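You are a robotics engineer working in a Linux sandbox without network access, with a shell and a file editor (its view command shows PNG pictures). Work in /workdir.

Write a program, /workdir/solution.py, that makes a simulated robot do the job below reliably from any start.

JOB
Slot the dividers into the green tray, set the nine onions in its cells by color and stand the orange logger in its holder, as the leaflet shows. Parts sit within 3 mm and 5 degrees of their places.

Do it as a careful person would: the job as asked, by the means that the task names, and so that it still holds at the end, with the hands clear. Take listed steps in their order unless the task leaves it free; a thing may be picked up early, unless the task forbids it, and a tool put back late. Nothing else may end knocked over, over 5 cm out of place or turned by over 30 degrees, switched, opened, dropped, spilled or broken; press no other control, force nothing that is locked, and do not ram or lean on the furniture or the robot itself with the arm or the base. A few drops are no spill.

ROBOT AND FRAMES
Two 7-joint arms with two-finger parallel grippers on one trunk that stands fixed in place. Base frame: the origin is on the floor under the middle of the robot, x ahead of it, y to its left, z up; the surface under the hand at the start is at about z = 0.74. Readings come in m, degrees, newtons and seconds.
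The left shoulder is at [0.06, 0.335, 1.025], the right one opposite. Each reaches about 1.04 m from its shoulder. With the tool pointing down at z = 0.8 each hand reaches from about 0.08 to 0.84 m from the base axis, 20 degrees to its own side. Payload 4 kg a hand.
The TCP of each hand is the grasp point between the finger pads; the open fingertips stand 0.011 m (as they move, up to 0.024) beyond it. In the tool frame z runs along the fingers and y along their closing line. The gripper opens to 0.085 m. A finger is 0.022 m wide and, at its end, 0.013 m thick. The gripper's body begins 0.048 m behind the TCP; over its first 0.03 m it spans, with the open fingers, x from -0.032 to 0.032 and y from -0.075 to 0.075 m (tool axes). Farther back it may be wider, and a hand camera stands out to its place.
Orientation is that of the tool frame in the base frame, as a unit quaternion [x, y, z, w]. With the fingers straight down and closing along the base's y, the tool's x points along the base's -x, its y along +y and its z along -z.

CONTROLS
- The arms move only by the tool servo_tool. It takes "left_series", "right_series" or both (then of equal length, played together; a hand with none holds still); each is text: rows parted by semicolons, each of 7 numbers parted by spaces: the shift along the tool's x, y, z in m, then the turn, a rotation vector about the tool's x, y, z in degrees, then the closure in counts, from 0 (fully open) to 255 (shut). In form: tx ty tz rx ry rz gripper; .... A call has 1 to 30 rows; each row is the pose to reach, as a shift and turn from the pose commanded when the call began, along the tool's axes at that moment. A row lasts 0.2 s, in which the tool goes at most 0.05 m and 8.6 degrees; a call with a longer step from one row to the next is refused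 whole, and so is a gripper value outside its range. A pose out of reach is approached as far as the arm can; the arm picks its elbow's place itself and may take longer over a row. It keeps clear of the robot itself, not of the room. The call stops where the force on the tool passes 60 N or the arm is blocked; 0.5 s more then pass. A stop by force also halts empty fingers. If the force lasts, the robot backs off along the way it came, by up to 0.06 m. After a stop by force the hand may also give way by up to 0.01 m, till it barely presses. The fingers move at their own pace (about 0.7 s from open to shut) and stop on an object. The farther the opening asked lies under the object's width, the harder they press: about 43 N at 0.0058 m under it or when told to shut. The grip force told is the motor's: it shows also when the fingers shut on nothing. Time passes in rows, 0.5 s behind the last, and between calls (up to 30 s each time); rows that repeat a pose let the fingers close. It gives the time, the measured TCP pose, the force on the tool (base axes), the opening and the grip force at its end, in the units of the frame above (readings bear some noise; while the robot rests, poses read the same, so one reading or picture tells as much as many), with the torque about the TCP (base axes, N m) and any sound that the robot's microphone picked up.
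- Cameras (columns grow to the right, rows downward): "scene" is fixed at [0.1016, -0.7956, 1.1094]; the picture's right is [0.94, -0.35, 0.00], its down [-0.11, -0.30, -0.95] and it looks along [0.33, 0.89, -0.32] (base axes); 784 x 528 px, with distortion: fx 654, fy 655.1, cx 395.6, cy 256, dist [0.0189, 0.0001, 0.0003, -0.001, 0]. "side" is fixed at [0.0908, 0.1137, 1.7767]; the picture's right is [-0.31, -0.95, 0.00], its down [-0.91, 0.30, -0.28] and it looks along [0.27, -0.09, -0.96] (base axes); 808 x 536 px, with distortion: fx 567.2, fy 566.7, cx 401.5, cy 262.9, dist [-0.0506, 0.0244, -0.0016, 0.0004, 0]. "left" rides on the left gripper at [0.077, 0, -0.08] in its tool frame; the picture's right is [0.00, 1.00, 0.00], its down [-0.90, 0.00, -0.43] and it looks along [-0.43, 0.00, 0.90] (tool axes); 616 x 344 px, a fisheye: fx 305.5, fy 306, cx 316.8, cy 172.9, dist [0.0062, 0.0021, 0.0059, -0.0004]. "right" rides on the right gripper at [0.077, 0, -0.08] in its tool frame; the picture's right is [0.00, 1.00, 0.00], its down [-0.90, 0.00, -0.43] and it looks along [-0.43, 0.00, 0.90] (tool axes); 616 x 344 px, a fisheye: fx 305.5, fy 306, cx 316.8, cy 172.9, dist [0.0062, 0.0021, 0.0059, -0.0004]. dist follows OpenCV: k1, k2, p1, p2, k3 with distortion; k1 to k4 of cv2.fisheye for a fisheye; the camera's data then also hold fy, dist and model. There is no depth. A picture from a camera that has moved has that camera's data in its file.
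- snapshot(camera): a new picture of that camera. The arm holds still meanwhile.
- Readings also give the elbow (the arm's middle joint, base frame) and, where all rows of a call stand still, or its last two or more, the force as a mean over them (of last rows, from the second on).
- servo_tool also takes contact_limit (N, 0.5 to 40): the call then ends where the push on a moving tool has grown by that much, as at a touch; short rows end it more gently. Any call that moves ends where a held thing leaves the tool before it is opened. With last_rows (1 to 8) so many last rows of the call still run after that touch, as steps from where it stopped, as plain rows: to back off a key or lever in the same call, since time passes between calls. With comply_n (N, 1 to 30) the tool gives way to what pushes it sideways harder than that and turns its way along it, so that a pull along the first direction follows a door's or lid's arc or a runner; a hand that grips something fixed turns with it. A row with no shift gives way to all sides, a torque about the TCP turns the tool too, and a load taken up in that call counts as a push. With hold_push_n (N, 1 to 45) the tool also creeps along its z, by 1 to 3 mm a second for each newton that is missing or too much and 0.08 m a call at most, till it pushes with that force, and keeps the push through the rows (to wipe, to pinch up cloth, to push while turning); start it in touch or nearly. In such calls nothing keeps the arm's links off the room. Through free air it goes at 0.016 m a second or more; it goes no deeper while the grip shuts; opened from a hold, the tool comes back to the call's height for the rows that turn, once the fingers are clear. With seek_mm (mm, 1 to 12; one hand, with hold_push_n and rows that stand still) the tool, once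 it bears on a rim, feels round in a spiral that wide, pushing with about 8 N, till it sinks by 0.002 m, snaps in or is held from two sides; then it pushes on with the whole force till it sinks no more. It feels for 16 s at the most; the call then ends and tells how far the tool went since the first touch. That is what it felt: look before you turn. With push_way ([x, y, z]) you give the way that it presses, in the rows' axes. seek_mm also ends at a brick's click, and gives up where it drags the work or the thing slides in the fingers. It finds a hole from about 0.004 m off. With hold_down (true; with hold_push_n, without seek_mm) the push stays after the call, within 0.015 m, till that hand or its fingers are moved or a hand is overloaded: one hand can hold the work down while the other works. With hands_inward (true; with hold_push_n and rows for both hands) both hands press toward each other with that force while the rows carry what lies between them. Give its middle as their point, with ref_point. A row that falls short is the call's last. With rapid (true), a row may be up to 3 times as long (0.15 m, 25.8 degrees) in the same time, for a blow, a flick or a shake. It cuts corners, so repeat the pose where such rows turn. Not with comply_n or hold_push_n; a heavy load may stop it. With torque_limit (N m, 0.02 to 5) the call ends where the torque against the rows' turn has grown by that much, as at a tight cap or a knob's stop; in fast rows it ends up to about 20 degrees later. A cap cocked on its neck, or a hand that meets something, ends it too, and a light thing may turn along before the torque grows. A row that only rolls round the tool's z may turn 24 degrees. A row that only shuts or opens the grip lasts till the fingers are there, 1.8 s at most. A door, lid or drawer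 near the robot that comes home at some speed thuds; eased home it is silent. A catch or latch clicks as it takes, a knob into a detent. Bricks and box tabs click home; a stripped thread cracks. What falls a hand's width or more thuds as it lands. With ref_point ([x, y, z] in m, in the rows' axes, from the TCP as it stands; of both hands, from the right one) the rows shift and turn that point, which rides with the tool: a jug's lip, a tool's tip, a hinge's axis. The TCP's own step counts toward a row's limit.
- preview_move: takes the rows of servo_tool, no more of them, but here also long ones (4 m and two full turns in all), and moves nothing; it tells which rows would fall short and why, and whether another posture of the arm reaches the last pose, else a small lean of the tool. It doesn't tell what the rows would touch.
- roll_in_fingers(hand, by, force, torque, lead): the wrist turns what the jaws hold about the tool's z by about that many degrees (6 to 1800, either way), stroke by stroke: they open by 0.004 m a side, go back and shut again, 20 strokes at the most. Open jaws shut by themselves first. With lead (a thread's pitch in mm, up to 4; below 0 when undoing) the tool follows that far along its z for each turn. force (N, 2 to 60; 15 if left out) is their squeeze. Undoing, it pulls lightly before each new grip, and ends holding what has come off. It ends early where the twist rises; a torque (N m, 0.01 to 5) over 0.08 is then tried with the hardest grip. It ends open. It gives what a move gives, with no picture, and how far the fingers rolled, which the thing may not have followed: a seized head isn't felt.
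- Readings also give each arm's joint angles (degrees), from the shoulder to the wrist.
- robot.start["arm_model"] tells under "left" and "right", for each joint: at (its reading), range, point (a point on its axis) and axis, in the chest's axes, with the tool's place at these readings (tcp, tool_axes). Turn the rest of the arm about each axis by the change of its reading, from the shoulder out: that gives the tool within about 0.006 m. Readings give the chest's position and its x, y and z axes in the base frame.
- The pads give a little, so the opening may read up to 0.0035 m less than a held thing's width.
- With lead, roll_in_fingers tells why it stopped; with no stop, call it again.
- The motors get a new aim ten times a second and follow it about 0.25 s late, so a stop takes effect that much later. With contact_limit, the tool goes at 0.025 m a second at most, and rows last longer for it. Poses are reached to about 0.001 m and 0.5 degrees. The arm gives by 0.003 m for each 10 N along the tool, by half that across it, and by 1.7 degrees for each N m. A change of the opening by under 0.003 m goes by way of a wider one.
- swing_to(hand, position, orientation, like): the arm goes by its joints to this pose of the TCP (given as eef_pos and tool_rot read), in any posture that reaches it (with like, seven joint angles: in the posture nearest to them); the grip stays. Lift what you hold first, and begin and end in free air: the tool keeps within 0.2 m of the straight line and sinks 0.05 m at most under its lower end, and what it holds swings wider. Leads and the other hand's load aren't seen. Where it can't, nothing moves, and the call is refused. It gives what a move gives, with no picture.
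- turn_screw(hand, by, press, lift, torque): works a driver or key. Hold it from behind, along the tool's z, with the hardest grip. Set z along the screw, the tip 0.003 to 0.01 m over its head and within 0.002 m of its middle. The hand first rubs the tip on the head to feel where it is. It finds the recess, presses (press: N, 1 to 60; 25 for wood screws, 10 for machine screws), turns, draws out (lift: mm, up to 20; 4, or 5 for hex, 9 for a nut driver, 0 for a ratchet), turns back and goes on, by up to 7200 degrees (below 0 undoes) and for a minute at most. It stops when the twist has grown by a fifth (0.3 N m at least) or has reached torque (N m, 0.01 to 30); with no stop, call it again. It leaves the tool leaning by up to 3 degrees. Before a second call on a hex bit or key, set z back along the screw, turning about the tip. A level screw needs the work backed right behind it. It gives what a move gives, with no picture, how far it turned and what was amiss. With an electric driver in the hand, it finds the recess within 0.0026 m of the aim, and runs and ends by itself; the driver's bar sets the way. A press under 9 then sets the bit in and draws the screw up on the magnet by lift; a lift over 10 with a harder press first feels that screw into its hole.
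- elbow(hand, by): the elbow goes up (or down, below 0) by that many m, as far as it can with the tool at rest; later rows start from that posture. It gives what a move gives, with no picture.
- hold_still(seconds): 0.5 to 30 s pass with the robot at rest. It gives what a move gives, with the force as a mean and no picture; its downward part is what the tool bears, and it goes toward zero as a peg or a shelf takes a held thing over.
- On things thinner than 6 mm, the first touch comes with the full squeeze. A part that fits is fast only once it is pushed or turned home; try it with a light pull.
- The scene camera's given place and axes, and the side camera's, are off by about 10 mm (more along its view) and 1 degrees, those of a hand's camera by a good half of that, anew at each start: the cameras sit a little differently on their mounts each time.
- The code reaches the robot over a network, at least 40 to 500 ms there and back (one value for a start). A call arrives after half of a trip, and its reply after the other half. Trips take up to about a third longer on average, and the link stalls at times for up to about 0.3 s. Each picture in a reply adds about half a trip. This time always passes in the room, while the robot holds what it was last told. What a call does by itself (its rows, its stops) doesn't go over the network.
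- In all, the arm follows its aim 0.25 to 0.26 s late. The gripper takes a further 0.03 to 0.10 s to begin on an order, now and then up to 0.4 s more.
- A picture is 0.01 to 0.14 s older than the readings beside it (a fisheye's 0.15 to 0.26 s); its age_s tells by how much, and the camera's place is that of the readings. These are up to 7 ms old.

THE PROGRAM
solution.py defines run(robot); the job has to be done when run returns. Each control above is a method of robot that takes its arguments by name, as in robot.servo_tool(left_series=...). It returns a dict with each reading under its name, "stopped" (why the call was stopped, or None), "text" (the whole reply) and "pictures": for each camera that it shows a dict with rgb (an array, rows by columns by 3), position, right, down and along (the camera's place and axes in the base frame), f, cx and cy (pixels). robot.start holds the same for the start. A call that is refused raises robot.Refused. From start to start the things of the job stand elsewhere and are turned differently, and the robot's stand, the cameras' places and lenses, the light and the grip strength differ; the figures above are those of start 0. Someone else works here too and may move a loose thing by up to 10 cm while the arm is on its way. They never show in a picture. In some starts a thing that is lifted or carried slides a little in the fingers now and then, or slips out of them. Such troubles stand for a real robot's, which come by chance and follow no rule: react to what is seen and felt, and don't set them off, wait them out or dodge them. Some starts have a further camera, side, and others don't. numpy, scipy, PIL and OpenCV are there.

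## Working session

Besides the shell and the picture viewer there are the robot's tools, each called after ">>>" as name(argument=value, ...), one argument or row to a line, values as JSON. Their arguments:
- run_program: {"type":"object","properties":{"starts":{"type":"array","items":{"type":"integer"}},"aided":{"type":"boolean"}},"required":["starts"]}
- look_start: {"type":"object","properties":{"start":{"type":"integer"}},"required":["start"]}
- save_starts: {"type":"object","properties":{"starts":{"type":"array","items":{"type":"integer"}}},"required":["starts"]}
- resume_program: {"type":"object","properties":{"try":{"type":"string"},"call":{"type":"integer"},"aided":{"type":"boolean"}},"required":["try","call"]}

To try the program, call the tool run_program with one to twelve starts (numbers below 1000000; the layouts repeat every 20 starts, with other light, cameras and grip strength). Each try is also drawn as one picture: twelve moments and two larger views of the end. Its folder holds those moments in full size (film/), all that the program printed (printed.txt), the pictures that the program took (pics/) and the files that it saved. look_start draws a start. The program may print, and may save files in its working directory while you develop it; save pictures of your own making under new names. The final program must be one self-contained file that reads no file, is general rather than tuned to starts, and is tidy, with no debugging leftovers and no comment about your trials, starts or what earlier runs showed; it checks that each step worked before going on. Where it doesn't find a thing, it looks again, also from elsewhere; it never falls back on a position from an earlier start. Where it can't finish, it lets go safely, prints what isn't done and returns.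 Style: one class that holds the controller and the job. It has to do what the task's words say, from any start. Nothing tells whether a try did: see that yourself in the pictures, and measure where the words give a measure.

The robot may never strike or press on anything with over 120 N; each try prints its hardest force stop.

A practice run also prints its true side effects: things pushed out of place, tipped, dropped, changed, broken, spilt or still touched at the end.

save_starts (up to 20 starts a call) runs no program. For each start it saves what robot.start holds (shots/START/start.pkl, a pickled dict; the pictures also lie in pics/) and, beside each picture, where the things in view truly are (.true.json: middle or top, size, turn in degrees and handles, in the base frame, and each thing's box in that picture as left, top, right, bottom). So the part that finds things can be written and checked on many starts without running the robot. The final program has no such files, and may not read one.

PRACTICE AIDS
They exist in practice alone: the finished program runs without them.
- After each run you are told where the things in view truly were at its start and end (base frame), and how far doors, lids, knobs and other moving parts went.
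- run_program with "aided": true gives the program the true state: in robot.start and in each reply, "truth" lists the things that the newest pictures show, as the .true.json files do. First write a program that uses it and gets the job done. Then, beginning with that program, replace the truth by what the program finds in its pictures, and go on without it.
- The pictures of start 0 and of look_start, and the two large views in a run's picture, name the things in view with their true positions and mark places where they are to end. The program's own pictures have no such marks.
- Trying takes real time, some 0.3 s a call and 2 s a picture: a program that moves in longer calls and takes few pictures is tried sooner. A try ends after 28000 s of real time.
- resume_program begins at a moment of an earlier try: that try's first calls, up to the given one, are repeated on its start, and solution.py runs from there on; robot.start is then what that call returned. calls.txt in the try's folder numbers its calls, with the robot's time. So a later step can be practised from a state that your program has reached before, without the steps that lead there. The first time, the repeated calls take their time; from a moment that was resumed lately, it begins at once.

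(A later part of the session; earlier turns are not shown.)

```bash
cd /workdir/dev; cat src/e_job.py
```

```text
    # Gripping

    def room(self, points, skip=None):
        """How far these points are from the tray, the rack, the leaflet's foot and every known thing but skip."""
        spots = points[..., :2]
        leaflet = nested(self.leaflet, [0, LEAFLET_DEPTH / 2, 0])
        shapes = [(distance(spots, thing.spot) - thing.reach, thing.top) for thing in self.things if thing is not skip]
        shapes += [(box_gap(self.tray, TRAY_HALF, spots), RIM),
                   (box_gap(nested(self.tray, LABEL), LABEL_HALF, spots), RIM),
                   (distance(spots, placed(self.tray, CUP)) - CUP_RADIUS, RIM),
                   (box_gap(self.rack, RACK_HALF, spots), RACK_TOP),
                   (box_gap(leaflet, [LEAFLET_HALF_WIDTH, LEAFLET_DEPTH / 2], spots), RACK_TOP)]
        return np.min([np.maximum(gap, points[..., 2] - top) for gap, top in shapes], 0)

    def cell_of(self, thing):
        """The middle of the cell that the thing is in, or None."""
        if box_gap(self.tray, TRAY_HALF, thing.spot) > 0:
            return None
        return placed(self.tray, CELL_PITCH * np.clip(np.round(relative(self.tray, thing.spot) / CELL_PITCH), -1, 1))

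    def slack(self, thing):
        """How much wider than the thing the fingers open; a cell leaves them little room."""
        return 0.018 if self.cell_of(thing) is None else 0.005

    def stances(self, thing, choices=None):
        """For each (hand, pitch) that reaches it, the best pose in which to grip the thing or to let go of it."""
        cell, half = self.cell_of(thing), thing.radius + self.slack(thing) / 2
        fingers = raised(grid([-0.011, 0, 0.011], [-half - 0.013, -half, half, half + 0.013]), fingertip(2 * half))
        outline, margin = np.concatenate([fingers.reshape(-1, 3), HAND_CORNERS]), 0.008
        if cell is not None:
            choices = [(self.tray[2] + DIAGONALS, 0)]
        elif thing.lying is not None and not choices:
            choices = [([thing.lying, thing.lying + 180], pitch) for pitch in PITCHES]
            choices.append(([thing.lying + 180], RIGHTING_PITCH))
            margin -= HALF_OPEN_GAIN
        stances = {}
        for yaws, pitch in choices or [(YAWS, pitch) for pitch in PITCHES]:
            axes = tool_axes(yaws, pitch)
            poses = np.c_[thing.grip - thing.beyond * axes[..., 2], yaws, np.full(len(yaws), pitch)]
            if cell is None:
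                room = self.room(poses[:, None, :3] + outline @ axes.transpose(0, 2, 1), thing).min(1)
                crowding = 400 * np.maximum(0.012 - room, 0) + 1500 * np.maximum(-room, 0)
            else:
                poses[:, :2] = cell
                crowding = 2000 * abs(axes[:, :2, 1] @ (thing.spot - cell))
            for hand in HANDS:
                cost = self.strain(hand, poses, margin) + crowding + (hand != self.active)
                if np.isfinite(cost.min()):
                    stances[hand, pitch] = SimpleNamespace(cost=cost.min(), hand=hand, pose=poses[cost.argmin()],
                                                           thing=thing)
        return stances

    def grasp(self, hand, pose, name, point, width, slack, balls=()):
        """Grips a thing of this width and lifts it, noting where its point lies in the hand."""
        self.set_gap(hand, width + slack)
        self.travel(hand, at_height(pose, CARRY))
        self.glide(hand, at_height(pose, pose[2] + 0.04))
        if not self.feel(hand, pose, 5, 0.004):
            raise RuntimeError('the fingers met something above the %s' % name)
        position, axes = self.measured(hand)
        self.set_gap(hand, 0)
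        if not max(width - 0.006, width / 2) < self.gap(hand) < width + 0.003:
            raise RuntimeError('the fingers missed the %s' % name)
        self.held[hand] = SimpleNamespace(name=name, width=width, slack=slack, origin=pose,
                                          offset=(point - position) @ axes * [1, 0, 1], pitch=pose_of(position, axes)[4],
                                          least_gap=self.gap(hand) / 2, balls=np.reshape(balls, (-1, 4)))
        self.glide(hand, at_height(pose, pose[2] + 0.03), 0.01)
        self.rise(hand)

    def holding_at(self, hand, point, yaw, tilt=0.0):
        """The tool pose that brings the held thing's point there."""
        held = self.held[hand]
        return np.r_[point - tool_axes(yaw, held.pitch + tilt) @ held.offset, yaw, held.pitch + tilt]

    def lower(self, hand, pose):
        """Lowers the held thing. Returns True if it has touched down with the hand at the pose."""
        self.travel(hand, at_height(pose, CARRY))
        high, near, low = (self.near_turn(hand, at_height(pose, pose[2] + lift)) for lift in (0.06, 0.03, -0.008))
        self.glide(hand, high)
        self.follow(hand, np.concatenate([steps(high, near, 0.004), steps(near, low, 0.002)]), contact_limit=3.5)
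        return bool(self.state['stopped']) and self.pose[hand][2] < pose[2] + 0.008

    def release(self, hand, slack):
        """Opens by the slack and lifts the hand straight up."""
        width, self.held[hand] = self.held[hand].width, None
        self.set_gap(hand, width + slack)
        self.glide(hand, at_height(self.pose[hand], self.pose[hand][2] + 0.035), 0.01)

    def let_go(self):
        """Puts back whatever the hands hold and lifts them clear."""
        for hand in HANDS:
            held = self.held[hand]
            if held:
                for nudge in turned(NUDGES, held.origin[3]):
                    if self.lower(hand, held.origin + np.r_[nudge, 0, 0, 0]):
                        break
                self.release(hand, held.slack)
            elif self.grip[hand] == counts(0):
                self.set_gap(hand, self.gap(hand) + 0.008)
            self.rise(hand)

    # Dividers

    def find_divider(self, hand, colour):
        """The place of a divider of this colour in the rack, with its yaw as the hand should take it."""
        top = RACK_FLOOR + DIVIDER_HEIGHT - 0.002
        for height, slack in ((LOOK, 0.004), (LOOK + 0.03, 0.004), (OVERLOOK, 0.015)):
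            before = self.rack + self.handier(hand, self.rack)
            view = self.look(hand, before, before[2], 0.1, height)
            self.rack = self.search(search_rack, 'rack', [view], before)
            if distance(before, self.rack) > 0.03:
                continue
            slots = [nested(self.rack + self.handier(hand, self.rack), [0, y, 0]) for y in RACK_SLOTS]
            shares = [max(share(view, colour, raised(placed(slot, patch(0, y, 0.045, 0)), top))
                          for y in np.arange(-0.006, 0.0061, 0.001)) for slot in slots]
            for index in np.argsort(-np.round(shares, 1), kind='stable'):
                if shares[index] > 0.5:
                    view = self.look(hand, slots[index], slots[index][2], DIVIDER_LENGTH[colour] / 2 + 0.005)
                    place = measure_divider(view, slots[index], colour, slack)
                    if place is not None:
                        return place
        raise RuntimeError('no %s divider was found in the rack' % colour)

    def take_divider(self, hand, colour):
        place, half = self.find_divider(hand, colour), DIVIDER_LENGTH[colour] / 2
        tips = np.r_[place[:2], RACK_FLOOR + 0.010]
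        poses = np.array([np.r_[tips - fingertip(0) * tool_axes(place[2], pitch)[:, 2], place[2], pitch]
                          for pitch in (0, 8, 15)])
        cost = self.strain(hand, poses)
        if np.isinf(cost.min()):
            raise RuntimeError('the %s divider is out of reach' % colour)
        self.grasp(hand, poses[cost.argmin()], colour + ' divider', np.r_[place[:2], RACK_FLOOR], 0.004, 0.016,
                   [(x, 0, 0.02, 0.02) for x in (-half, half)])

    def slot_in(self, hand, slot, half):
        """Sets the divider's near end against the wall, swings the far end in and pushes it home."""
        def pose(shift, height, tilt):
            middle = np.r_[placed(slot, [shift - half + half * np.cos(np.radians(tilt)), 0]),
                           height + half * np.sin(np.radians(tilt))]
            return self.near_turn(hand, self.holding_at(hand, middle, slot[2], tilt))

        corners = [pose(0.0025, RIM + 0.005, 3), pose(0.0025, RIM - 0.006, 3), pose(-0.0025, RIM - 0.006, 3),
                   pose(-0.0025, RIM - 0.006, 0), pose(-0.0015, RIM - 0.014, 0)]
        rows = np.concatenate([steps(a, b, 0.0015, 0.4) for a, b in zip(corners, corners[1:])])
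        self.glide(hand, pose(0.0025, RIM + 0.025, 3))
        if not (self.feel(hand, corners[0], 6, 0.004) and self.follow(hand, rows, contact_limit=6)):
            return False
        home = pose(-0.0015, FLOOR, 0)
        self.feel(hand, at_height(home, home[2] - 0.003), 6)
        return self.pose[hand][2] < home[2] + 0.008

    def insert_divider(self, hand, colour, local):
        half = DIVIDER_LENGTH[colour] / 2
        for nudge in NUDGES:
            local = local + self.handier(hand, nested(self.tray, local))
            self.find_tray(hand, local[2], local[:2], half - 0.015)
            if self.slot_in(hand, nested(nested(self.tray, local), np.r_[nudge, 0]), half):
                self.release(hand, 0.012)
                return
        raise RuntimeError('the %s divider would not go into its slot' % colour)

    def press_divider(self, hand, local):
        """Presses both ends of a divider down with the shut fingers."""
        self.set_gap(hand, 0)
        slot = nested(self.tray, local)
        for end in (-0.075, 0.075):
            place = nested(slot + self.handier(hand, slot), [end, 0, 0])
            pose = np.r_[place[:2], RIM + fingertip(0) - 0.003, place[2], 0]
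            self.travel(hand, at_height(pose, CARRY))
            self.feel(hand, pose, 10, 0.003)
            self.rise(hand)

    def inspect_slot(self, hand, colour, local):
        """How far the divider is from being home in its slot; infinite if it isn't there."""
        across = np.add(local, [0, 0, 90])
        across += self.handier(hand, nested(self.tray, across))
        self.set_gap(hand, 0.085)
        self.find_tray(hand, across[2])
        place = nested(self.tray, across)
        return divider_miss(self.look(hand, place, place[2], 0.12), nested(self.tray, local), colour)

    def fill_slot(self, colour, local):
        hand = hand_for(self.rack + self.tray)
        miss = self.inspect_slot(hand, colour, local)
        if np.isinf(miss):
            self.take_divider(hand, colour)
            self.insert_divider(hand, colour, local)
            miss = self.inspect_slot(hand, colour, local)
        if DIVIDER_TOLERANCE < miss < np.inf:
            self.press_divider(hand, local)
            miss = self.inspect_slot(hand, colour, local)
        if miss > DIVIDER_TOLERANCE:
            raise RuntimeError('a %s divider is not home in its slot' % colour)

    # Onions and logger

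    def seat(self, name, local):
        """The thing as it is to end."""
        return thing_at(name, placed(self.tray, local), FLOOR)

    def occupant(self, seat):
        return next((thing for thing in self.things if distance(thing.spot, seat.spot) < 0.025), None)

    def loose(self, name, views=()):
        """The things of this name that are in none of its seats, as known after these views, or None."""
        for view in views:
            self.note(view)
        seated = [self.occupant(self.seat(*seat)) for seat in SEATS if seat[0] == name]
        return [thing for thing in self.things
                if thing.name == name and not any(thing is other for other in seated)] or None

    def find_loose(self, name):
        return self.search(lambda views: self.loose(name, views), name, [], self.pose[self.active])

    def direct_moves(self, picks, places):
        """The ways to go from one of these stances to one of those without changing the grip."""
        return [SimpleNamespace(cost=picks[key].cost + places[key].cost, pick=picks[key], place=places[key])
                for key in picks if key in places]

    def choose(self, name, local):
        """The thing for this seat, such that it and the later seats of its kind are filled most easily."""
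        things = self.find_loose(name)
        seats = [self.seat(*seat) for seat in SEATS[SEATS.index((name, local)):] if seat[0] == name]
        picks, places = ([self.stances(thing) for thing in group] for group in (things, seats))
        costs = [[min([move.cost for move in self.direct_moves(pick, place)] + [STOPOVER_COST if pick else 100])
                  for place in places] for pick in picks]
        orders = itertools.permutations(range(len(things)), min(len(things), len(seats)))
        return things[min(orders, key=lambda order: sum(costs[i][k] for k, i in enumerate(order)))[0]]

    def righting(self, hand, pitch, spot):
        """The stance in which to leave a fallen logger at the spot: stood up, or else laid so that it can be."""
        sideways = self.facing(hand, spot) + np.array([-80, 80])
        if pitch == RIGHTING_PITCH:
            target, pitch, yaws = thing_at('logger', spot, TABLE), pitch - 90, sideways[[heading(sideways)[0].argmax()]]
            extra = 300 * max(0.55 - distance(spot, self.shoulder[hand]), 0)
        else:
            target, yaws, extra = thing_at('logger', spot, TABLE, lying=sideways[0]), sideways, 120
        stance = self.stances(target, [(yaws, pitch)]).get((hand, pitch))
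        if stance:
            stance.cost += extra
        return stance

    def stopovers(self, thing, picks, places):
        """The moves to free spots on the table from which the thing can go on to one of the places."""
        for spot, room in zip(self.spare, self.room(raised(self.spare, TABLE)) - thing.reach):
            if room < 0.016:
                continue
            stops = self.stances(thing_at(thing.name, spot, TABLE, thing.radius))
            onward = min((move.cost for move in self.direct_moves(stops, places)), default=100)
            extra = STOPOVER_COST + 50 * max(0.046 - room, 0)
            for key, pick in picks.items():
                stop = stops.get(key) if thing.lying is None else self.righting(*key, spot)
                if stop:
                    yield SimpleNamespace(cost=pick.cost + stop.cost + onward + extra, pick=pick, place=stop)

    def plan(self, thing, seat, hands=HANDS):
        """The next move for the thing: to the seat if one grip will do, else to a free spot on the table."""
        picks = {key: pick for key, pick in self.stances(thing).items() if pick.hand in hands}
        places = self.stances(seat)
        moves = self.direct_moves(picks, places) if thing.level == TABLE and thing.lying is None else []
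        if all(move.cost > STOPOVER_COST for move in moves):
            moves += self.stopovers(thing, picks, places)
        if not moves:
            raise RuntimeError('the %s is out of reach' % thing.name)
        return cheapest(moves)

    def take(self, guess, seat):
        """Looks closely at a thing and picks it up. Returns the move begun, or None if the thing isn't there."""
        self.forget(guess.spot)
        pick = self.plan(guess, seat).pick
        self.set_gap(pick.hand, 0.085)
        for ahead, height in ((0.05, CARRY), (0.0, LOOK), (0.06, OVERLOOK)):
            self.note(self.look(pick.hand, guess.spot, pick.pose[3], ahead, height))
            thing = self.occupant(guess)
            if thing:
                break
        if thing is None or thing.name != guess.name:
            return None
        move = self.plan(thing, seat, [pick.hand])
        self.grasp(pick.hand, move.pick.pose, thing.name, thing.grip, 2 * thing.radius, self.slack(thing))
        return move

    def set_down(self, move, target, yaw):
        """Lowers the held thing to where the target is and lets go. Returns False if something was in the way."""
        hand, tilt = move.pick.hand, move.place.pose[4] - move.pick.pose[4]
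        if not self.lower(hand, self.holding_at(hand, target.grip, yaw, tilt)):
            return False
        self.forget(move.pick.thing.spot)
        self.things.append(target)
        self.release(hand, self.slack(target))
        return True

    def bring(self, name, local):
        """Clears the seat and sets a thing of this name in it."""
        for _ in range(10):
            seat = self.seat(name, local)
            move = self.take(self.occupant(seat) or self.choose(name, local), seat)
            if move is None:
                continue
            hand, target, yaw = move.pick.hand, move.place.thing, move.place.pose[3]
            if target is not seat:
                spare, self.spare = self.spare, self.spare[distance(self.spare, target.spot) > 0.06]
                if not self.set_down(move, target, yaw):
                    raise RuntimeError('the %s could not be set down on the table' % target.name)
                self.spare = spare
                continue
            turn = yaw - self.tray[2]
            for nudge in NUDGES:
                self.find_tray(hand, turn)
                if self.set_down(move, self.seat(name, local + nudge), self.tray[2] + turn):
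                    return
            raise RuntimeError('the %s would not go into its place' % name)
        raise RuntimeError('no %s could be brought to its place' % name)

    def inspect_seat(self, name, local):
        """Whether a thing of this name sits in the seat, within the tolerance."""
        stances = self.stances(self.seat(name, local))
        if not stances:
            raise RuntimeError('the place of the %s is out of reach' % name)
        stance = cheapest(stances.values())
        expected = self.occupant(self.seat(name, local))
        for ahead in (0.03, 0.07, -0.01) if expected else (0.03,):
            view = self.find_tray(stance.hand, stance.pose[3] - self.tray[2], local, ahead)
            seat = self.seat(name, local)
            self.forget(seat.spot)
            self.note(view)
            thing = self.occupant(seat)
            if thing:
                tolerance = LOGGER_TOLERANCE if name == 'logger' else ONION_TOLERANCE
                return thing.name == name and distance(thing.spot, seat.spot) < tolerance
        return False

    def fill_seat(self, name, local):
        if not self.inspect_seat(name, local):
            self.bring(name, local)
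            if not self.inspect_seat(name, local):
                raise RuntimeError('the %s is off its place' % name)

    # The job

    def spots_on_table(self):
        """Spots that lie amid the things on the table, and so are on it too."""
        corners = grid([-1, 1], [-1, 1]).reshape(-1, 2)
        known = np.concatenate([[thing.spot for thing in self.things], placed(self.tray, corners * TRAY_HALF),
                                placed(self.rack, corners * RACK_HALF),
                                placed(self.leaflet, corners * [LEAFLET_HALF_WIDTH, 0])])
        spots = grid(*(np.arange(low, high, 0.03) for low, high in zip(known.min(0), known.max(0)))).reshape(-1, 2)
        return spots[(raised(spots, 1) @ ConvexHull(known).equations.T).max(1) < -0.01]

    def find_things(self, views):
        """Surveys the table, sets up both cameras and notes where everything is."""
        for x in (0.47, 0.53, 0.40):
            views = views + self.survey('right', x) + self.survey('left', x)
            self.leaflet = search_leaflet(views)
            if self.leaflet is not None:
                break
        else:
            raise RuntimeError('the leaflet was not found')
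        self.tray = self.search(search_tray, 'tray', views, TABLE_MIDDLE)
        closer = self.calibrate('right') + self.calibrate('left')
        for view in views + closer:
            aim(view, self.mount[view.hand])
        self.leaflet = fit_leaflet(views, self.leaflet)
        for view in views:
            hide_leaflet(view, self.leaflet)
        self.rack = self.search(search_rack, 'rack', views, self.tray)
        for view in views + closer:
            self.note(view)
        self.find_loose('logger')
        self.spare = self.spots_on_table()

    def persist(self, step, *arguments):
        """Tries a step afresh till it goes through. Returns None then, or else its last fault."""
        for _ in range(TRIES):
            try:
                self.let_go()
                return step(*arguments)
            except (RuntimeError, self.robot.Refused) as error:
                fault = error
        return fault

    def run(self):
        fault = self.persist(self.find_things, [self.view(hand, self.state['pictures'][hand]) for hand in HANDS])
        for slot in SLOTS:
            fault = fault or self.persist(self.fill_slot, *slot)
        if fault:
            print('Not done: the dividers are not all in, and the onions and the logger are not set; %s.' % fault)
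        else:
            for last_round in (False, True):
                for name, local in SEATS:
                    fault = self.persist(self.fill_seat, name, local)
                    if fault and last_round:
                        print('Not done: the %s at %.0f, %.0f mm in the tray; %s.'
                              % (name, *np.multiply(local, 1000), fault))
        fault = self.persist(self.park)
        if fault:
            print('Not done: the hands are not clear; %s.' % fault)


def run(robot):
    Job(robot).run()
```

```bash
cd /workdir/dev; cat src/harness.py src/trace.py ld.py ev.py ev2.py fin.py t32.py ed.py
```

```text
# ---- development harness ----
import pickle, time, traceback, functools, sys
np.set_printoptions(precision=4, suppress=True, linewidth=250)
_LOG = []; _OUT = []; _DEPTH = [0]
def _say(*a):
    _OUT.append('  ' * _DEPTH[0] + ' '.join(str(x) for x in a))
class _Rec:
    def __init__(s, robot):
        s._r = robot; s.start = robot.start; s.Refused = robot.Refused; _LOG.append(('start', {}, robot.start))
    def __getattr__(s, name):
        f = getattr(s._r, name)
        def call(**kw):
            try: r = f(**kw)
            except s.Refused as e:
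                _LOG.append((name, kw, str(e))); _say('REFUSED', name, e); raise
            _LOG.append((name, kw, r)); n = len(_LOG) - 1
            if name == 'snapshot': _say('#%d snap %s' % (n, kw['camera']))
            else:
                h = kw.get('hand') or ('left' if 'left_series' in kw else 'right')
                if h + '_eef_pos' in r:
                    _say('#%d %s%s t%.0f' % (n, h[0], '' if name == 'servo_tool' else ' ' + name, r['clock']), r[h + '_eef_pos'], 'F', r.get(h + '_mean force', r[h + '_wrist_force']), 'M', r[h + '_moment'], 'gap', r[h + '_finger_gap'], 'J', np.round(r[h + '_joint angles']).astype(int), 'STOP ' + r['stopped'][11:75] if r['stopped'] else '')
            return r
        return call
def _short(x):
    if isinstance(x, SimpleNamespace):
        if hasattr(x, 'rgb'): return 'view'
        if hasattr(x, 'reach'): return '<%s %.4f %.4f z%.3f r%.4f%s>' % (x.name.split()[0], *x.spot, x.level, x.radius, '' if x.lying is None else ' lying%.0f' % x.lying)
        return '{' + ' '.join('%s=%s' % (k, _short(v)) for k, v in vars(x).items() if k != 'balls') + '}'
    if isinstance(x, (list, tuple)): return '[' + ', '.join(str(_short(v)) for v in x[:12]) + ']'
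    if isinstance(x, np.ndarray): return str(x) if x.size < 10 else 'array'
    if isinstance(x, (float, np.floating)): return round(float(x), 4)
    if callable(x): return getattr(x, '__name__', 'f')
    return x
def _trace(f, method):
    @functools.wraps(f)
    def g(*a, **k):
        head = '%s(%s)' % (f.__name__, ', '.join(str(_short(x)) for x in a[method:]))
        if method: _say('>', head)
        _DEPTH[0] += 1
        try: r = f(*a, **k)
        except Exception as e:
            _DEPTH[0] -= 1; _say('!', f.__name__, repr(e)); raise
        _DEPTH[0] -= 1
        if not method: _say('=', head, '->', _short(r))
        elif r is not None and not hasattr(r, 'rgb'): _say('<', f.__name__, _short(r))
        return r
    return g
for _n in TRACE_F:
    if _n in globals(): globals()[_n] = _trace(globals()[_n], 0)
for _n in TRACE_M:
    if hasattr(Job, _n): setattr(Job, _n, _trace(getattr(Job, _n), 1))
def run(robot):
    t = time.time()
    try: (EXPERIMENT if 'EXPERIMENT' in globals() else lambda j: j.run())(Job(_Rec(robot)))
    except BaseException as e:
        _say(traceback.format_exc()); print('CRASH', repr(e)[:200], traceback.format_exc().splitlines()[-4:-2])
    print('calls', len(_LOG), 'secs', round(time.time() - t), 'fails', sorted({l.strip().split('Error(')[-1][:48] for l in _OUT if l.strip().startswith('!')}))
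    open('trace.txt', 'w').write('\n'.join(_OUT) + '\n')
    if 'REPLAY' not in globals():
        def strip(r):
            if isinstance(r, str): return r
            r = dict(r)
            if 'pictures' in r: r['pictures'] = {c: {k: v for k, v in p.items() if k != 'rgb'} | {'sum': int(p['rgb'].sum())} for c, p in r['pictures'].items()}
            return r
        pickle.dump([(n, k, strip(r)) for n, k, r in _LOG], open('log.pkl', 'wb'))
TRACE_F = ['search_tray', 'search_rack', 'search_leaflet', 'fit_leaflet', 'fit_tray', 'measure_divider', 'divider_miss', 'find_onions', 'find_upright_loggers', 'find_fallen_loggers']
TRACE_M = ['calibrate', 'find_things', 'grasp', 'release', 'lower', 'find_divider', 'slot_in', 'fill_slot', 'press_divider', 'fill_seat', 'inspect_seat', 'bring', 'choose', 'take', 'find_tray', 'park']
"""load views from a run folder"""
from job import *
import re,json,glob,os,pickle
from mont import montage
np.set_printoptions(precision=4,suppress=True,linewidth=200)
def nums(s): return np.array([float(x) for x in re.findall(r'-?\d+\.?\d*(?:e-?\d+)?',s)])
def loadpic(p):
    d=json.load(open(p[:-4]+'.json')); d['rgb']=cv2.imread(p)[...,::-1].copy(); return d
M0=np.array([[0,-.9,-.43],[1,0,0],[0,-.43,.9]]); M0=Rotation.from_matrix(M0).as_matrix()
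def views(run):
    """dict call number -> lazy view maker"""
    d='/workdir/runs/'+run; lines=open(d+'/trace.txt').read().splitlines()
    pics=sorted(p for p in glob.glob(d+'/pics/*.png') if not os.path.basename(p).startswith('000')); pics.sort(key=lambda p:int(os.path.basename(p).split('_')[0]))
    last={}; out={}; mounts={}; k=0; cal=None
    for i,l in enumerate(lines):
        s=l.strip()
        m=re.match(r'#(\d+) ([lr])( \w+)? t\d+ \[(.*?)\].* gap (\S+)',s)
        if m: last[m[2]]=(nums(m[4]),float(m[5]))
        m=re.match(r'> calibrate\((\w+)',s)
        if m: cal=m[1]
        if cal and s.startswith('= fit_tray([view, view, view') and 'None' not in s:
            mounts[cal]=nums(s)[-6:]; cal=None
        m=re.match(r'#(\d+) snap (\w+)',s)
        if m:
            assert pics[k].endswith(m[2]+'.png'),(pics[k],s)
            nxt=[x.strip() for x in lines[i+1:i+4] if x.strip().startswith('=')]
            out[int(m[1])]=(m[2],pics[k],last[m[2][0]],nxt[0] if nxt and lines[i+1].strip().startswith('=') else ''); k+=1
    starts={h:loadpic(d+'/pics/000_%s.png'%h)['rgb'] for h in HANDS}
    def get(n,aug=lambda x:x):
        h,p,(tcp,gap),_=out[n]; pic=loadpic(p); pic['rgb']=aug(pic['rgb']); F=Rotation.from_matrix(np.c_[pic['right'],pic['down'],pic['along']]).as_matrix()
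        mount=mounts.get(h,np.r_[(np.array(pic['position'])-tcp)@F,0,0,0])
        v=make_view(pic,tcp,F@M0.T,gap,mount,np.percentile(aug(starts[h]),75,(0,1))); v.raw=pic['rgb']; v.hand=h; v.path=p; v.mount=mount; return v
    return out,get
def truth(n):
    T=[]
    for c in ['scene','left','right','side']:
        try: ts=json.load(open(f'/workdir/shots/{n%20}/pics/000_{c}.true.json'))['things']
        except: continue
        for t in ts:
            if not any(u['name']==t['name'] and u['centre']==t['centre'] for u in T): T.append(t)
    return T
def bgr(v): return v.raw[...,::-1].copy()
def mark(im,v,pts,col=(0,0,255),r=1,s=1):
    for p in project(v,np.reshape(pts,(-1,3))): cv2.circle(im,tuple(int(round(x)) for x in (p+.5)*s-.5),r,col,-1)
"""evaluate aided runs from log.pkl: final errors by the last truth seen of each thing"""
from ld import *
import sys
def body(t): return np.r_[np.array(t['centre'][:2])+turned([-0.016,0.0115],t['yaw']),t['yaw']]
def load(run): return pickle.load(open(f'/workdir/runs/{run}/log.pkl','rb'))
if __name__=='__main__':
    L=load(sys.argv[1]); T=[(i,r['truth']) for i,(n,k,r) in enumerate(L) if not isinstance(r,str) and 'truth' in r]
    print(len(T),len(L)); print(T[-2][0],T[-2][1][:2] if isinstance(T[-2][1],list) else T[-2][1])
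from ev import *
def inspections(run):
    L=load(run); lines=open(f'/workdir/runs/{run}/trace.txt').read().splitlines(); out=[]
    for i,l in enumerate(lines):
        m=re.match(r'\s*> inspect_seat\((\w+)( onion)?, (.*)\)',l)
        if not m: continue
        j=i
        while not lines[j].strip().startswith(('< inspect_seat','! inspect_seat')): j+=1
        blk=lines[i:j+1]; snaps=[int(re.match(r'\s*#(\d+)',b)[1]) for b in blk if 'snap' in b]
        ft=[b for b in blk if 'fit_tray' in b and 'None]' in b]
        if not ft: continue
        tray=nums(ft[-1].split('->')[1])[:3]; seat=placed(tray,nums(m[3]))
        th=[(n,np.array([float(x),float(y)]),float(r)) for b in blk if '= find_' in b for n,x,y,r in re.findall(r'<(\w+) (\S+) (\S+) z\S+ r([\d.]+)',b)]
        th=[t for t in th if distance(t[1],seat)<.025]
        T=L[snaps[-1]][2].get('truth',[]); t=[t for t in T if ('onion' in t['name'] or 'logger' in t['name']) and distance(t['centre'],seat)<.025]
        out.append(SimpleNamespace(name=m[1],snaps=snaps,tray=tray,seat=seat,meas=th[-1] if th else None,true=t[0] if t else None,res=lines[j].strip()))
    return out
if __name__=='__main__':
  for run in sys.argv[1:]:
    for k in inspections(run):
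        if k.true is None and k.meas is None: continue
        print(k.name.ljust(6),k.snaps,'meas',k.meas and np.round((k.meas[1]-k.seat)*1e3,1),k.meas and k.meas[2],'true',k.true and (np.round((k.true['centre'][:2]-k.seat)*1e3,1),k.true['yaw'],k.true['tilt']),k.res[15:])
"""final errors (mm, tray frame) from the last truth of each thing in an aided run; retries"""
from ev import *
for run in sys.argv[1:]:
    run=os.path.basename(run); L=load(run); S=[r['truth'] for n,k,r in L if n=='snapshot' and not isinstance(r,str)]
    tr=open(f'/workdir/runs/{run}/trace.txt').read(); yaw=nums(re.findall(r'= fit_tray\(\[view\].*-> \[\[(.*?)\]',tr)[-2])[2]
    t=dict([t for T in S for t in T if 'tray' in t['name']][-1]); t['yaw']=yaw; tray=body(t); out=[]
    for name,local in SEATS:
        c=[t['centre'] for T in S[-12:] for t in T if name in t['name'] and distance(t['centre'],placed(tray,local))<0.03]
        out.append(1e3*(relative(tray,c[-1][:2])-local) if c else np.array([np.nan]*2))
    out=np.array(out); print(run[4:],'err',np.linalg.norm(out,axis=1).round(1),'mean',np.nanmean(out,0).round(1),'lower',tr.count('> lower'),'slot_in',tr.count('> slot_in'),'press',tr.count('> press_div'),'miss',np.array([float(x) for x in re.findall(r'divider_miss.*-> (0\.\d+)',tr)])*1e3)
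from ev import *
rows=[]
for run in sys.argv[2:]:
    run=os.path.basename(run); out,get=views(run); L=load(run); ctx=None; seen=0
    for l in open(f'/workdir/runs/{run}/trace.txt'):
        s=l.strip(); m=re.match(r'#(\d+) snap',s)
        if m: n=int(m[1])
        if 'topple' in s: break
        if s.startswith('> grasp'): held=True
        if s.startswith('> release') or s.startswith('> find_things'): held=False
        if s.startswith('> find_tray'): a=nums(s); ctx=('mid-held' if held else 'mid') if len(a)==1 else 'insert' if a[-1]>0.09 else 'cup-see' if a[1]>0.13 else 'cell-see'
        if s.startswith('= fit_tray([view],') and ctx:
            T=[t for t in L[n][2]['truth'] if 'tray' in t['name']]
            if 'None' in s.split('->')[1][:6]: rows.append((ctx,run,n,np.nan,0,0)); continue
            if not T: continue
            r=nums(s.split('->')[1])[:3]; t=dict(T[0]); t['yaw']=r[2]; v=get(n); idx,_,_,w=tray_edges(v,r,3); c=np.bincount(idx[w==1]//40,minlength=4)
            rows.append((ctx,run,n,1e3*distance(r,body(t)),min(c[:2].sum(),c[2:].sum()),(w<1).sum(),1e3*relative(body(t),r[:2])))
pickle.dump(rows,open(sys.argv[1],'wb'))
import glob
def rep(a,b,count=1):
    hits=[p for p in sorted(glob.glob('/workdir/dev/src/[a-e]_*.py')) if a in open(p).read()]
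    assert len(hits)==1,(a,hits); s=open(hits[0]).read(); assert count==0 or s.count(a)==count,(a,s.count(a))
    open(hits[0],'w').write(s.replace(a,b))
```

```bash
cd /workdir/dev; export OMP_NUM_THREADS=1; for r in 123 144 147; do echo == $r; python3 ev2.py 020_start$r; done
```

```text
== 123
brown  [176] meas [-0.   0.6] 0.0243 true (array([0.4, 0.9]), -7.0, 0) True
white  [198] meas [-0.   0.3] 0.0225 true (array([-0.6,  0.2]), 144.0, 0) True
red    [220] meas [-0.2  1. ] 0.0231 true (array([-1.1,  0.9]), 131.0, 0) True
white  [242] meas [3.8 0.2] 0.0229 true (array([3.4, 0.4]), -86.0, 0) False
white  [244] meas [3.8 0.2] 0.023 true (array([3.3, 0.2]), -86.0, 0) False
white  [280] meas [2.2 1.6] 0.0226 true (array([2.3, 1.2]), -167.0, 0) False
white  [282] meas [2.1 1.6] 0.0226 true (array([2.2, 1.5]), -167.0, 0) False
white  [318] meas [ 0.2 -1.8] 0.0225 true (array([ 0.4, -1.8]), 112.0, 0) True
red    [341] meas [-1.1  0.2] 0.0235 true (array([-0.2, -0.4]), -92.0, 0) True
brown  [363] meas [ 0.8 -1.1] 0.0242 true (array([ 0.8, -0.5]), 96.0, 0) True
red    [386] meas [-0.6 -1. ] 0.0232 true (array([-1.3, -0.9]), 158.0, 0) True
brown  [409] meas [-0.1 -0.1] 0.024 true (array([1.4, 0.1]), -49.0, 0) True
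white  [431] meas [-0.5 -0.8] 0.0226 true (array([-0.3, -0.3]), 131.0, 0) True
logger [454] meas [-0.9 -0.8] 0.012 true (array([-0.3, -1. ]), -141.0, 0) True
brown  [456] meas [-0.   0.6] 0.0243 true (array([0.7, 1.1]), -7.0, 0) True
white  [458] meas [0.1 0.3] 0.0225 true (array([-0.1,  0.3]), 144.0, 0) True
red    [460] meas [-0.2  0.9] 0.0232 true (array([-0.7,  0.7]), 131.0, 0) True
white  [462] meas [ 0.2 -1.6] 0.0225 true (array([-0.3, -1.1]), 112.0, 0) True
red    [464] meas [-0.9  0.2] 0.0236 true (array([-0.8, -0.2]), -92.0, 0) True
brown  [466] meas [ 1.1 -0.9] 0.0241 true (array([0.3, 0. ]), 96.0, 0) True
red    [468] meas [-0.4 -1.1] 0.0232 true (array([-1.2, -0.6]), 158.0, 0) True
brown  [470] meas [-0.1  0.7] 0.0244 true (array([0.7, 0.2]), -48.0, 0) True
white  [473] meas [-0.6 -0.9] 0.0226 true (array([-0.6, -0.3]), 131.0, 0) True
logger [475] meas [-0.7  0.2] 0.012 true (array([0.2, 0.2]), -141.0, 0) True
== 144
brown  [176] meas [ 0.3 -0.3] 0.0241 true (array([-0.4,  0.1]), 69.0, 0) True
white  [198] meas [0.7 0.3] 0.0226 true (array([1. , 0.1]), 110.0, 0) True
red    [220] meas [ 1.5 -0.1] 0.0235 true (array([ 1.2, -0.1]), 126.0, 0) True
white  [242] meas [0.1 1.2] 0.0226 true (array([0.4, 1.2]), 139.0, 0) True
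red    [264] meas [-0.5 -0.2] 0.0237 true (array([-0.2,  0.2]), 60.0, 0) True
brown  [286] meas [-0.3  0.2] 0.0243 true (array([0.1, 0.2]), 27.0, 0) True
red    [308] meas [ 0.1 -0.5] 0.0231 true (array([ 0. , -1.3]), -175.0, 0) True
brown  [331] meas [-2.3  0.4] 0.0242 true (array([-1.2, -0.1]), -69.0, 0) False
brown  [333] meas [-2.3  0.3] 0.0242 true (array([-1.2, -0.3]), -69.0, 0) False
brown  [369] meas [-1.6  0.9] 0.0242 true (array([0. , 0.5]), -69.0, 0) True
white  [391] meas [-1.4  1. ] 0.0229 true (array([-0.8,  1.1]), 3.0, 0) True
logger [414] meas [-0.4  0.2] 0.012 true (array([ 0.2, -0.7]), -1.0, 0) True
brown  [416] meas [-0.  -0.3] 0.0241 true (array([-0.6,  0.2]), 69.0, 0) True
white  [418] meas [0.6 0.3] 0.0226 true (array([ 0.8, -0. ]), 110.0, 0) True
red    [420] meas [ 1.3 -0.1] 0.0235 true (array([ 1.2, -0. ]), 126.0, 0) True
white  [422] meas [0.1 1.3] 0.0226 true (array([0.7, 0.7]), 139.0, 0) True
red    [424] meas [-0.4 -0.3] 0.0237 true (array([ 0.5, -0.3]), 60.0, 0) True
brown  [426] meas [-0.2  0.1] 0.0243 true (array([-0.2,  0.2]), 27.0, 0) True
red    [428] meas [ 0.2 -0.4] 0.0231 true (array([-0.5, -0.2]), -175.0, 0) True
brown  [430] meas [-1.6  1. ] 0.0243 true (array([-0.5,  0.7]), -69.0, 0) True
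white  [432] meas [-1.2  1.1] 0.0228 true (array([-1.7,  1.2]), 3.0, 0) True
logger [434] meas [-0.4  0.2] 0.012 true (array([ 0.2, -0.4]), -1.0, 0) True
== 147
brown  [193] meas [ 0.9 -1.9] 0.0243 true (array([ 1.6, -1.6]), -3.0, 0) True
white  [215] meas [-0.1 -1.3] 0.0226 true (array([ 0.2, -0.7]), 77.0, 0) True
red    [237] meas [0.4 0.6] 0.0233 true (array([0.8, 0.5]), -139.0, 0) True
white  [260] meas [ 0.  -0.7] 0.0226 true (array([-0.2, -0.2]), -180.0, 0) True
red    [282] meas [-0.1  0.2] 0.0234 true (array([ 0.4, -0.2]), -137.0, 0) True
brown  [305] meas [-1.7 -1.7] 0.024 true (array([-2.2, -1.6]), 116.0, 0) False
brown  [307] meas [-1.9 -1.6] 0.024 true (array([-2.5, -1.5]), 116.0, 0) False
brown  [343] meas [ 0.  -0.5] 0.0242 true (array([0.7, 0.5]), 34.0, 0) True
red    [366] meas [0.9 0.2] 0.0236 true (array([1.8, 0.6]), 18.0, 0) True
brown  [388] meas [-1.6  0. ] 0.0241 true (array([-0.6, -0.3]), -54.0, 0) True
white  [410] meas [-0.1  0.3] 0.0226 true (array([-0.2,  0.8]), -94.0, 0) True
logger [433] meas [-0.5 -1.3] 0.012 true (array([-0.4, -1.5]), 177.0, 0) True
brown  [435] meas [ 0.9 -2. ] 0.0243 true (array([ 1.8, -1.5]), -3.0, 0) True
white  [437] meas [-0.1 -1.1] 0.0227 true (array([ 0.2, -1.4]), 77.0, 0) True
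red    [439] meas [0.5 0.6] 0.0233 true (array([ 0.9, -0.6]), -139.0, 0) True
white  [441] meas [ 0.1 -0.4] 0.0226 true (array([-0.2, -0.3]), -180.0, 0) True
red    [443] meas [-0.1  0.6] 0.0235 true (array([ 0.3, -0.4]), -137.0, 0) True
brown  [445] meas [ 0.1 -0.6] 0.0242 true (array([0.6, 0.5]), 34.0, 0) True
red    [447] meas [1.  0.6] 0.0237 true (array([1.7, 1. ]), 18.0, 0) True
brown  [449] meas [-1.7  0.2] 0.0244 true (array([-1. , -0.6]), -54.0, 0) True
white  [451] meas [-0.3  0.3] 0.0229 true (array([-0.5,  0.4]), -94.0, 0) True
logger [453] meas [-0.2 -0.3] 0.012 true (array([-0.5, -0.6]), 177.0, 0) True
```

```bash
cd /workdir/runs; grep -n -B4 -A6 'fit_tray.*-> None' 020_start140/trace.txt | cut -c1-220 | head -60; grep -c 'fit_tray.*-> None' 020_*/trace.txt
```

```text
020_start123/trace.txt:0
020_start140/trace.txt:0
020_start142/trace.txt:2
020_start144/trace.txt:0
020_start147/trace.txt:0
020_start149/trace.txt:0
020_start150/trace.txt:6
020_start155/trace.txt:0
```

```bash
cd /workdir/runs; grep -n -B8 -A8 'fit_tray.*-> None' 020_start150/trace.txt | cut -c1-200 | head -90
```

```text
165-    #76 l t187 [0.519, 0.3791, 0.8222] F [-1.0, 0.2, 0.0] M [-0.01, 0.02, -0.03] gap 0.0201 J [ -8  36  -3 101   3  43 -28] 
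166-    #77 l t190 [0.5181, 0.3789, 0.7846] F [-0.2, -0.2, 0.3] M [-0.01, 0.01, 0.0] gap 0.0201 J [ -8  40  -3 103   3  37 -28] 
167-    #78 l t192 [0.5182, 0.3789, 0.7847] F [0.05, 0.21, 0.15] M [0.02, 0.04, 0.02] gap 0.004 J [ -8  40  -3 103   3  37 -28] 
168-    #79 l t194 [0.5186, 0.3792, 0.8139] F [0.1, -0.5, 0.5] M [0.01, -0.01, 0.0] gap 0.004 J [ -8  37  -3 102   3  41 -28] 
169-    #80 l t196 [0.5188, 0.3784, 0.8797] F [-0.5, 0.5, -0.4] M [-0.02, 0.03, 0.02] gap 0.004 J [ -9  31  -5  98   3  51 -28] 
170-  > find_tray(left, 180.0, [ 0.    -0.037], 0.1025)
171-    #81 l t201 [0.5127, 0.117, 0.9093] F [0.4, 0.5, 0.5] M [-0.02, 0.04, -0.03] gap 0.004 J [  3  38 -38  87  25  63  46] 
172-    #82 snap left
173:    = fit_tray([view], [  0.5491   0.1426 268.2496]) -> None
174-    = search_tray([view], array) -> [  0.552    0.142  268.2496]
175:    = fit_tray([view], [  0.552    0.142  268.2496]) -> None
176-    #83 l t206 [0.5334, 0.147, 0.9715] F [-0.8, 0.2, -0.1] M [0.03, -0.02, 0.02] gap 0.004 J [  9  32 -20  79  11  71  -9] 
177-    #84 snap left
178-    = fit_tray([view], [  0.5491   0.1426 268.2496]) -> [[  0.5494   0.1429 268.2402], None]
179-    #85 l t210 [0.5109, 0.1192, 0.9253] F [0.4, 0.1, 0.0] M [-0.01, 0.01, 0.0] gap 0.004 J [  2  37 -38  86  24  66  47] 
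180-    #86 snap left
181:    = fit_tray([view], [  0.5494   0.1429 268.2402]) -> None
182-    = search_tray([view], array) -> [  0.552    0.142  268.2402]
183:    = fit_tray([view], [  0.552    0.142  268.2402]) -> None
184-    #87 l t214 [0.5331, 0.1486, 0.9704] F [0.4, -0.2, -1.1] M [-0.02, -0.02, 0.0] gap 0.004 J [  9  32 -20  80  11  71  -8] 
185-    #88 snap left
186-    = fit_tray([view], [  0.5494   0.1429 268.2402]) -> [[  0.5493   0.1428 268.2028], None]
187-    #89 l t218 [0.5106, 0.1192, 0.9395] F [0.3, 0.4, -0.2] M [0.01, 0.0, 0.03] gap 0.004 J [  2  36 -38  84  23  68  48] 
188-    #90 snap left
189:    = fit_tray([view], [  0.5493   0.1428 268.2028]) -> None
190-    = search_tray([view], array) -> [  0.552    0.142  268.2028]
191:    = fit_tray([view], [  0.552    0.142  268.2028]) -> None
192-    #91 l t223 [0.5333, 0.1496, 0.9701] F [0.0, -0.5, -0.3] M [0.0, -0.02, 0.0] gap 0.004 J [  9  32 -20  79  11  71  -8] 
193-    #92 snap left
194-    = fit_tray([view], [  0.5493   0.1428 268.2028]) -> [[  0.5495   0.1428 268.2538], None]
195-    #93 l t227 [0.5112, 0.119, 0.9544] F [0.1, -0.3, -0.7] M [0.02, 0.03, 0.01] gap 0.004 J [  3  35 -38  83  22  70  48] 
196-    #94 snap left
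197-    = fit_tray([view], [  0.5495   0.1428 268.2538]) -> [[  0.5496   0.1427 268.2252], None]
198-  > slot_in(left, [  0.5126   0.1438 448.2252], 0.1175)
199-    #95 l t230 [0.5128, 0.1446, 0.8419] F [0.0, 0.2, 0.4] M [-0.02, -0.01, 0.0] gap 0.004 J [  4  42 -32  92  29  55  44] 
```

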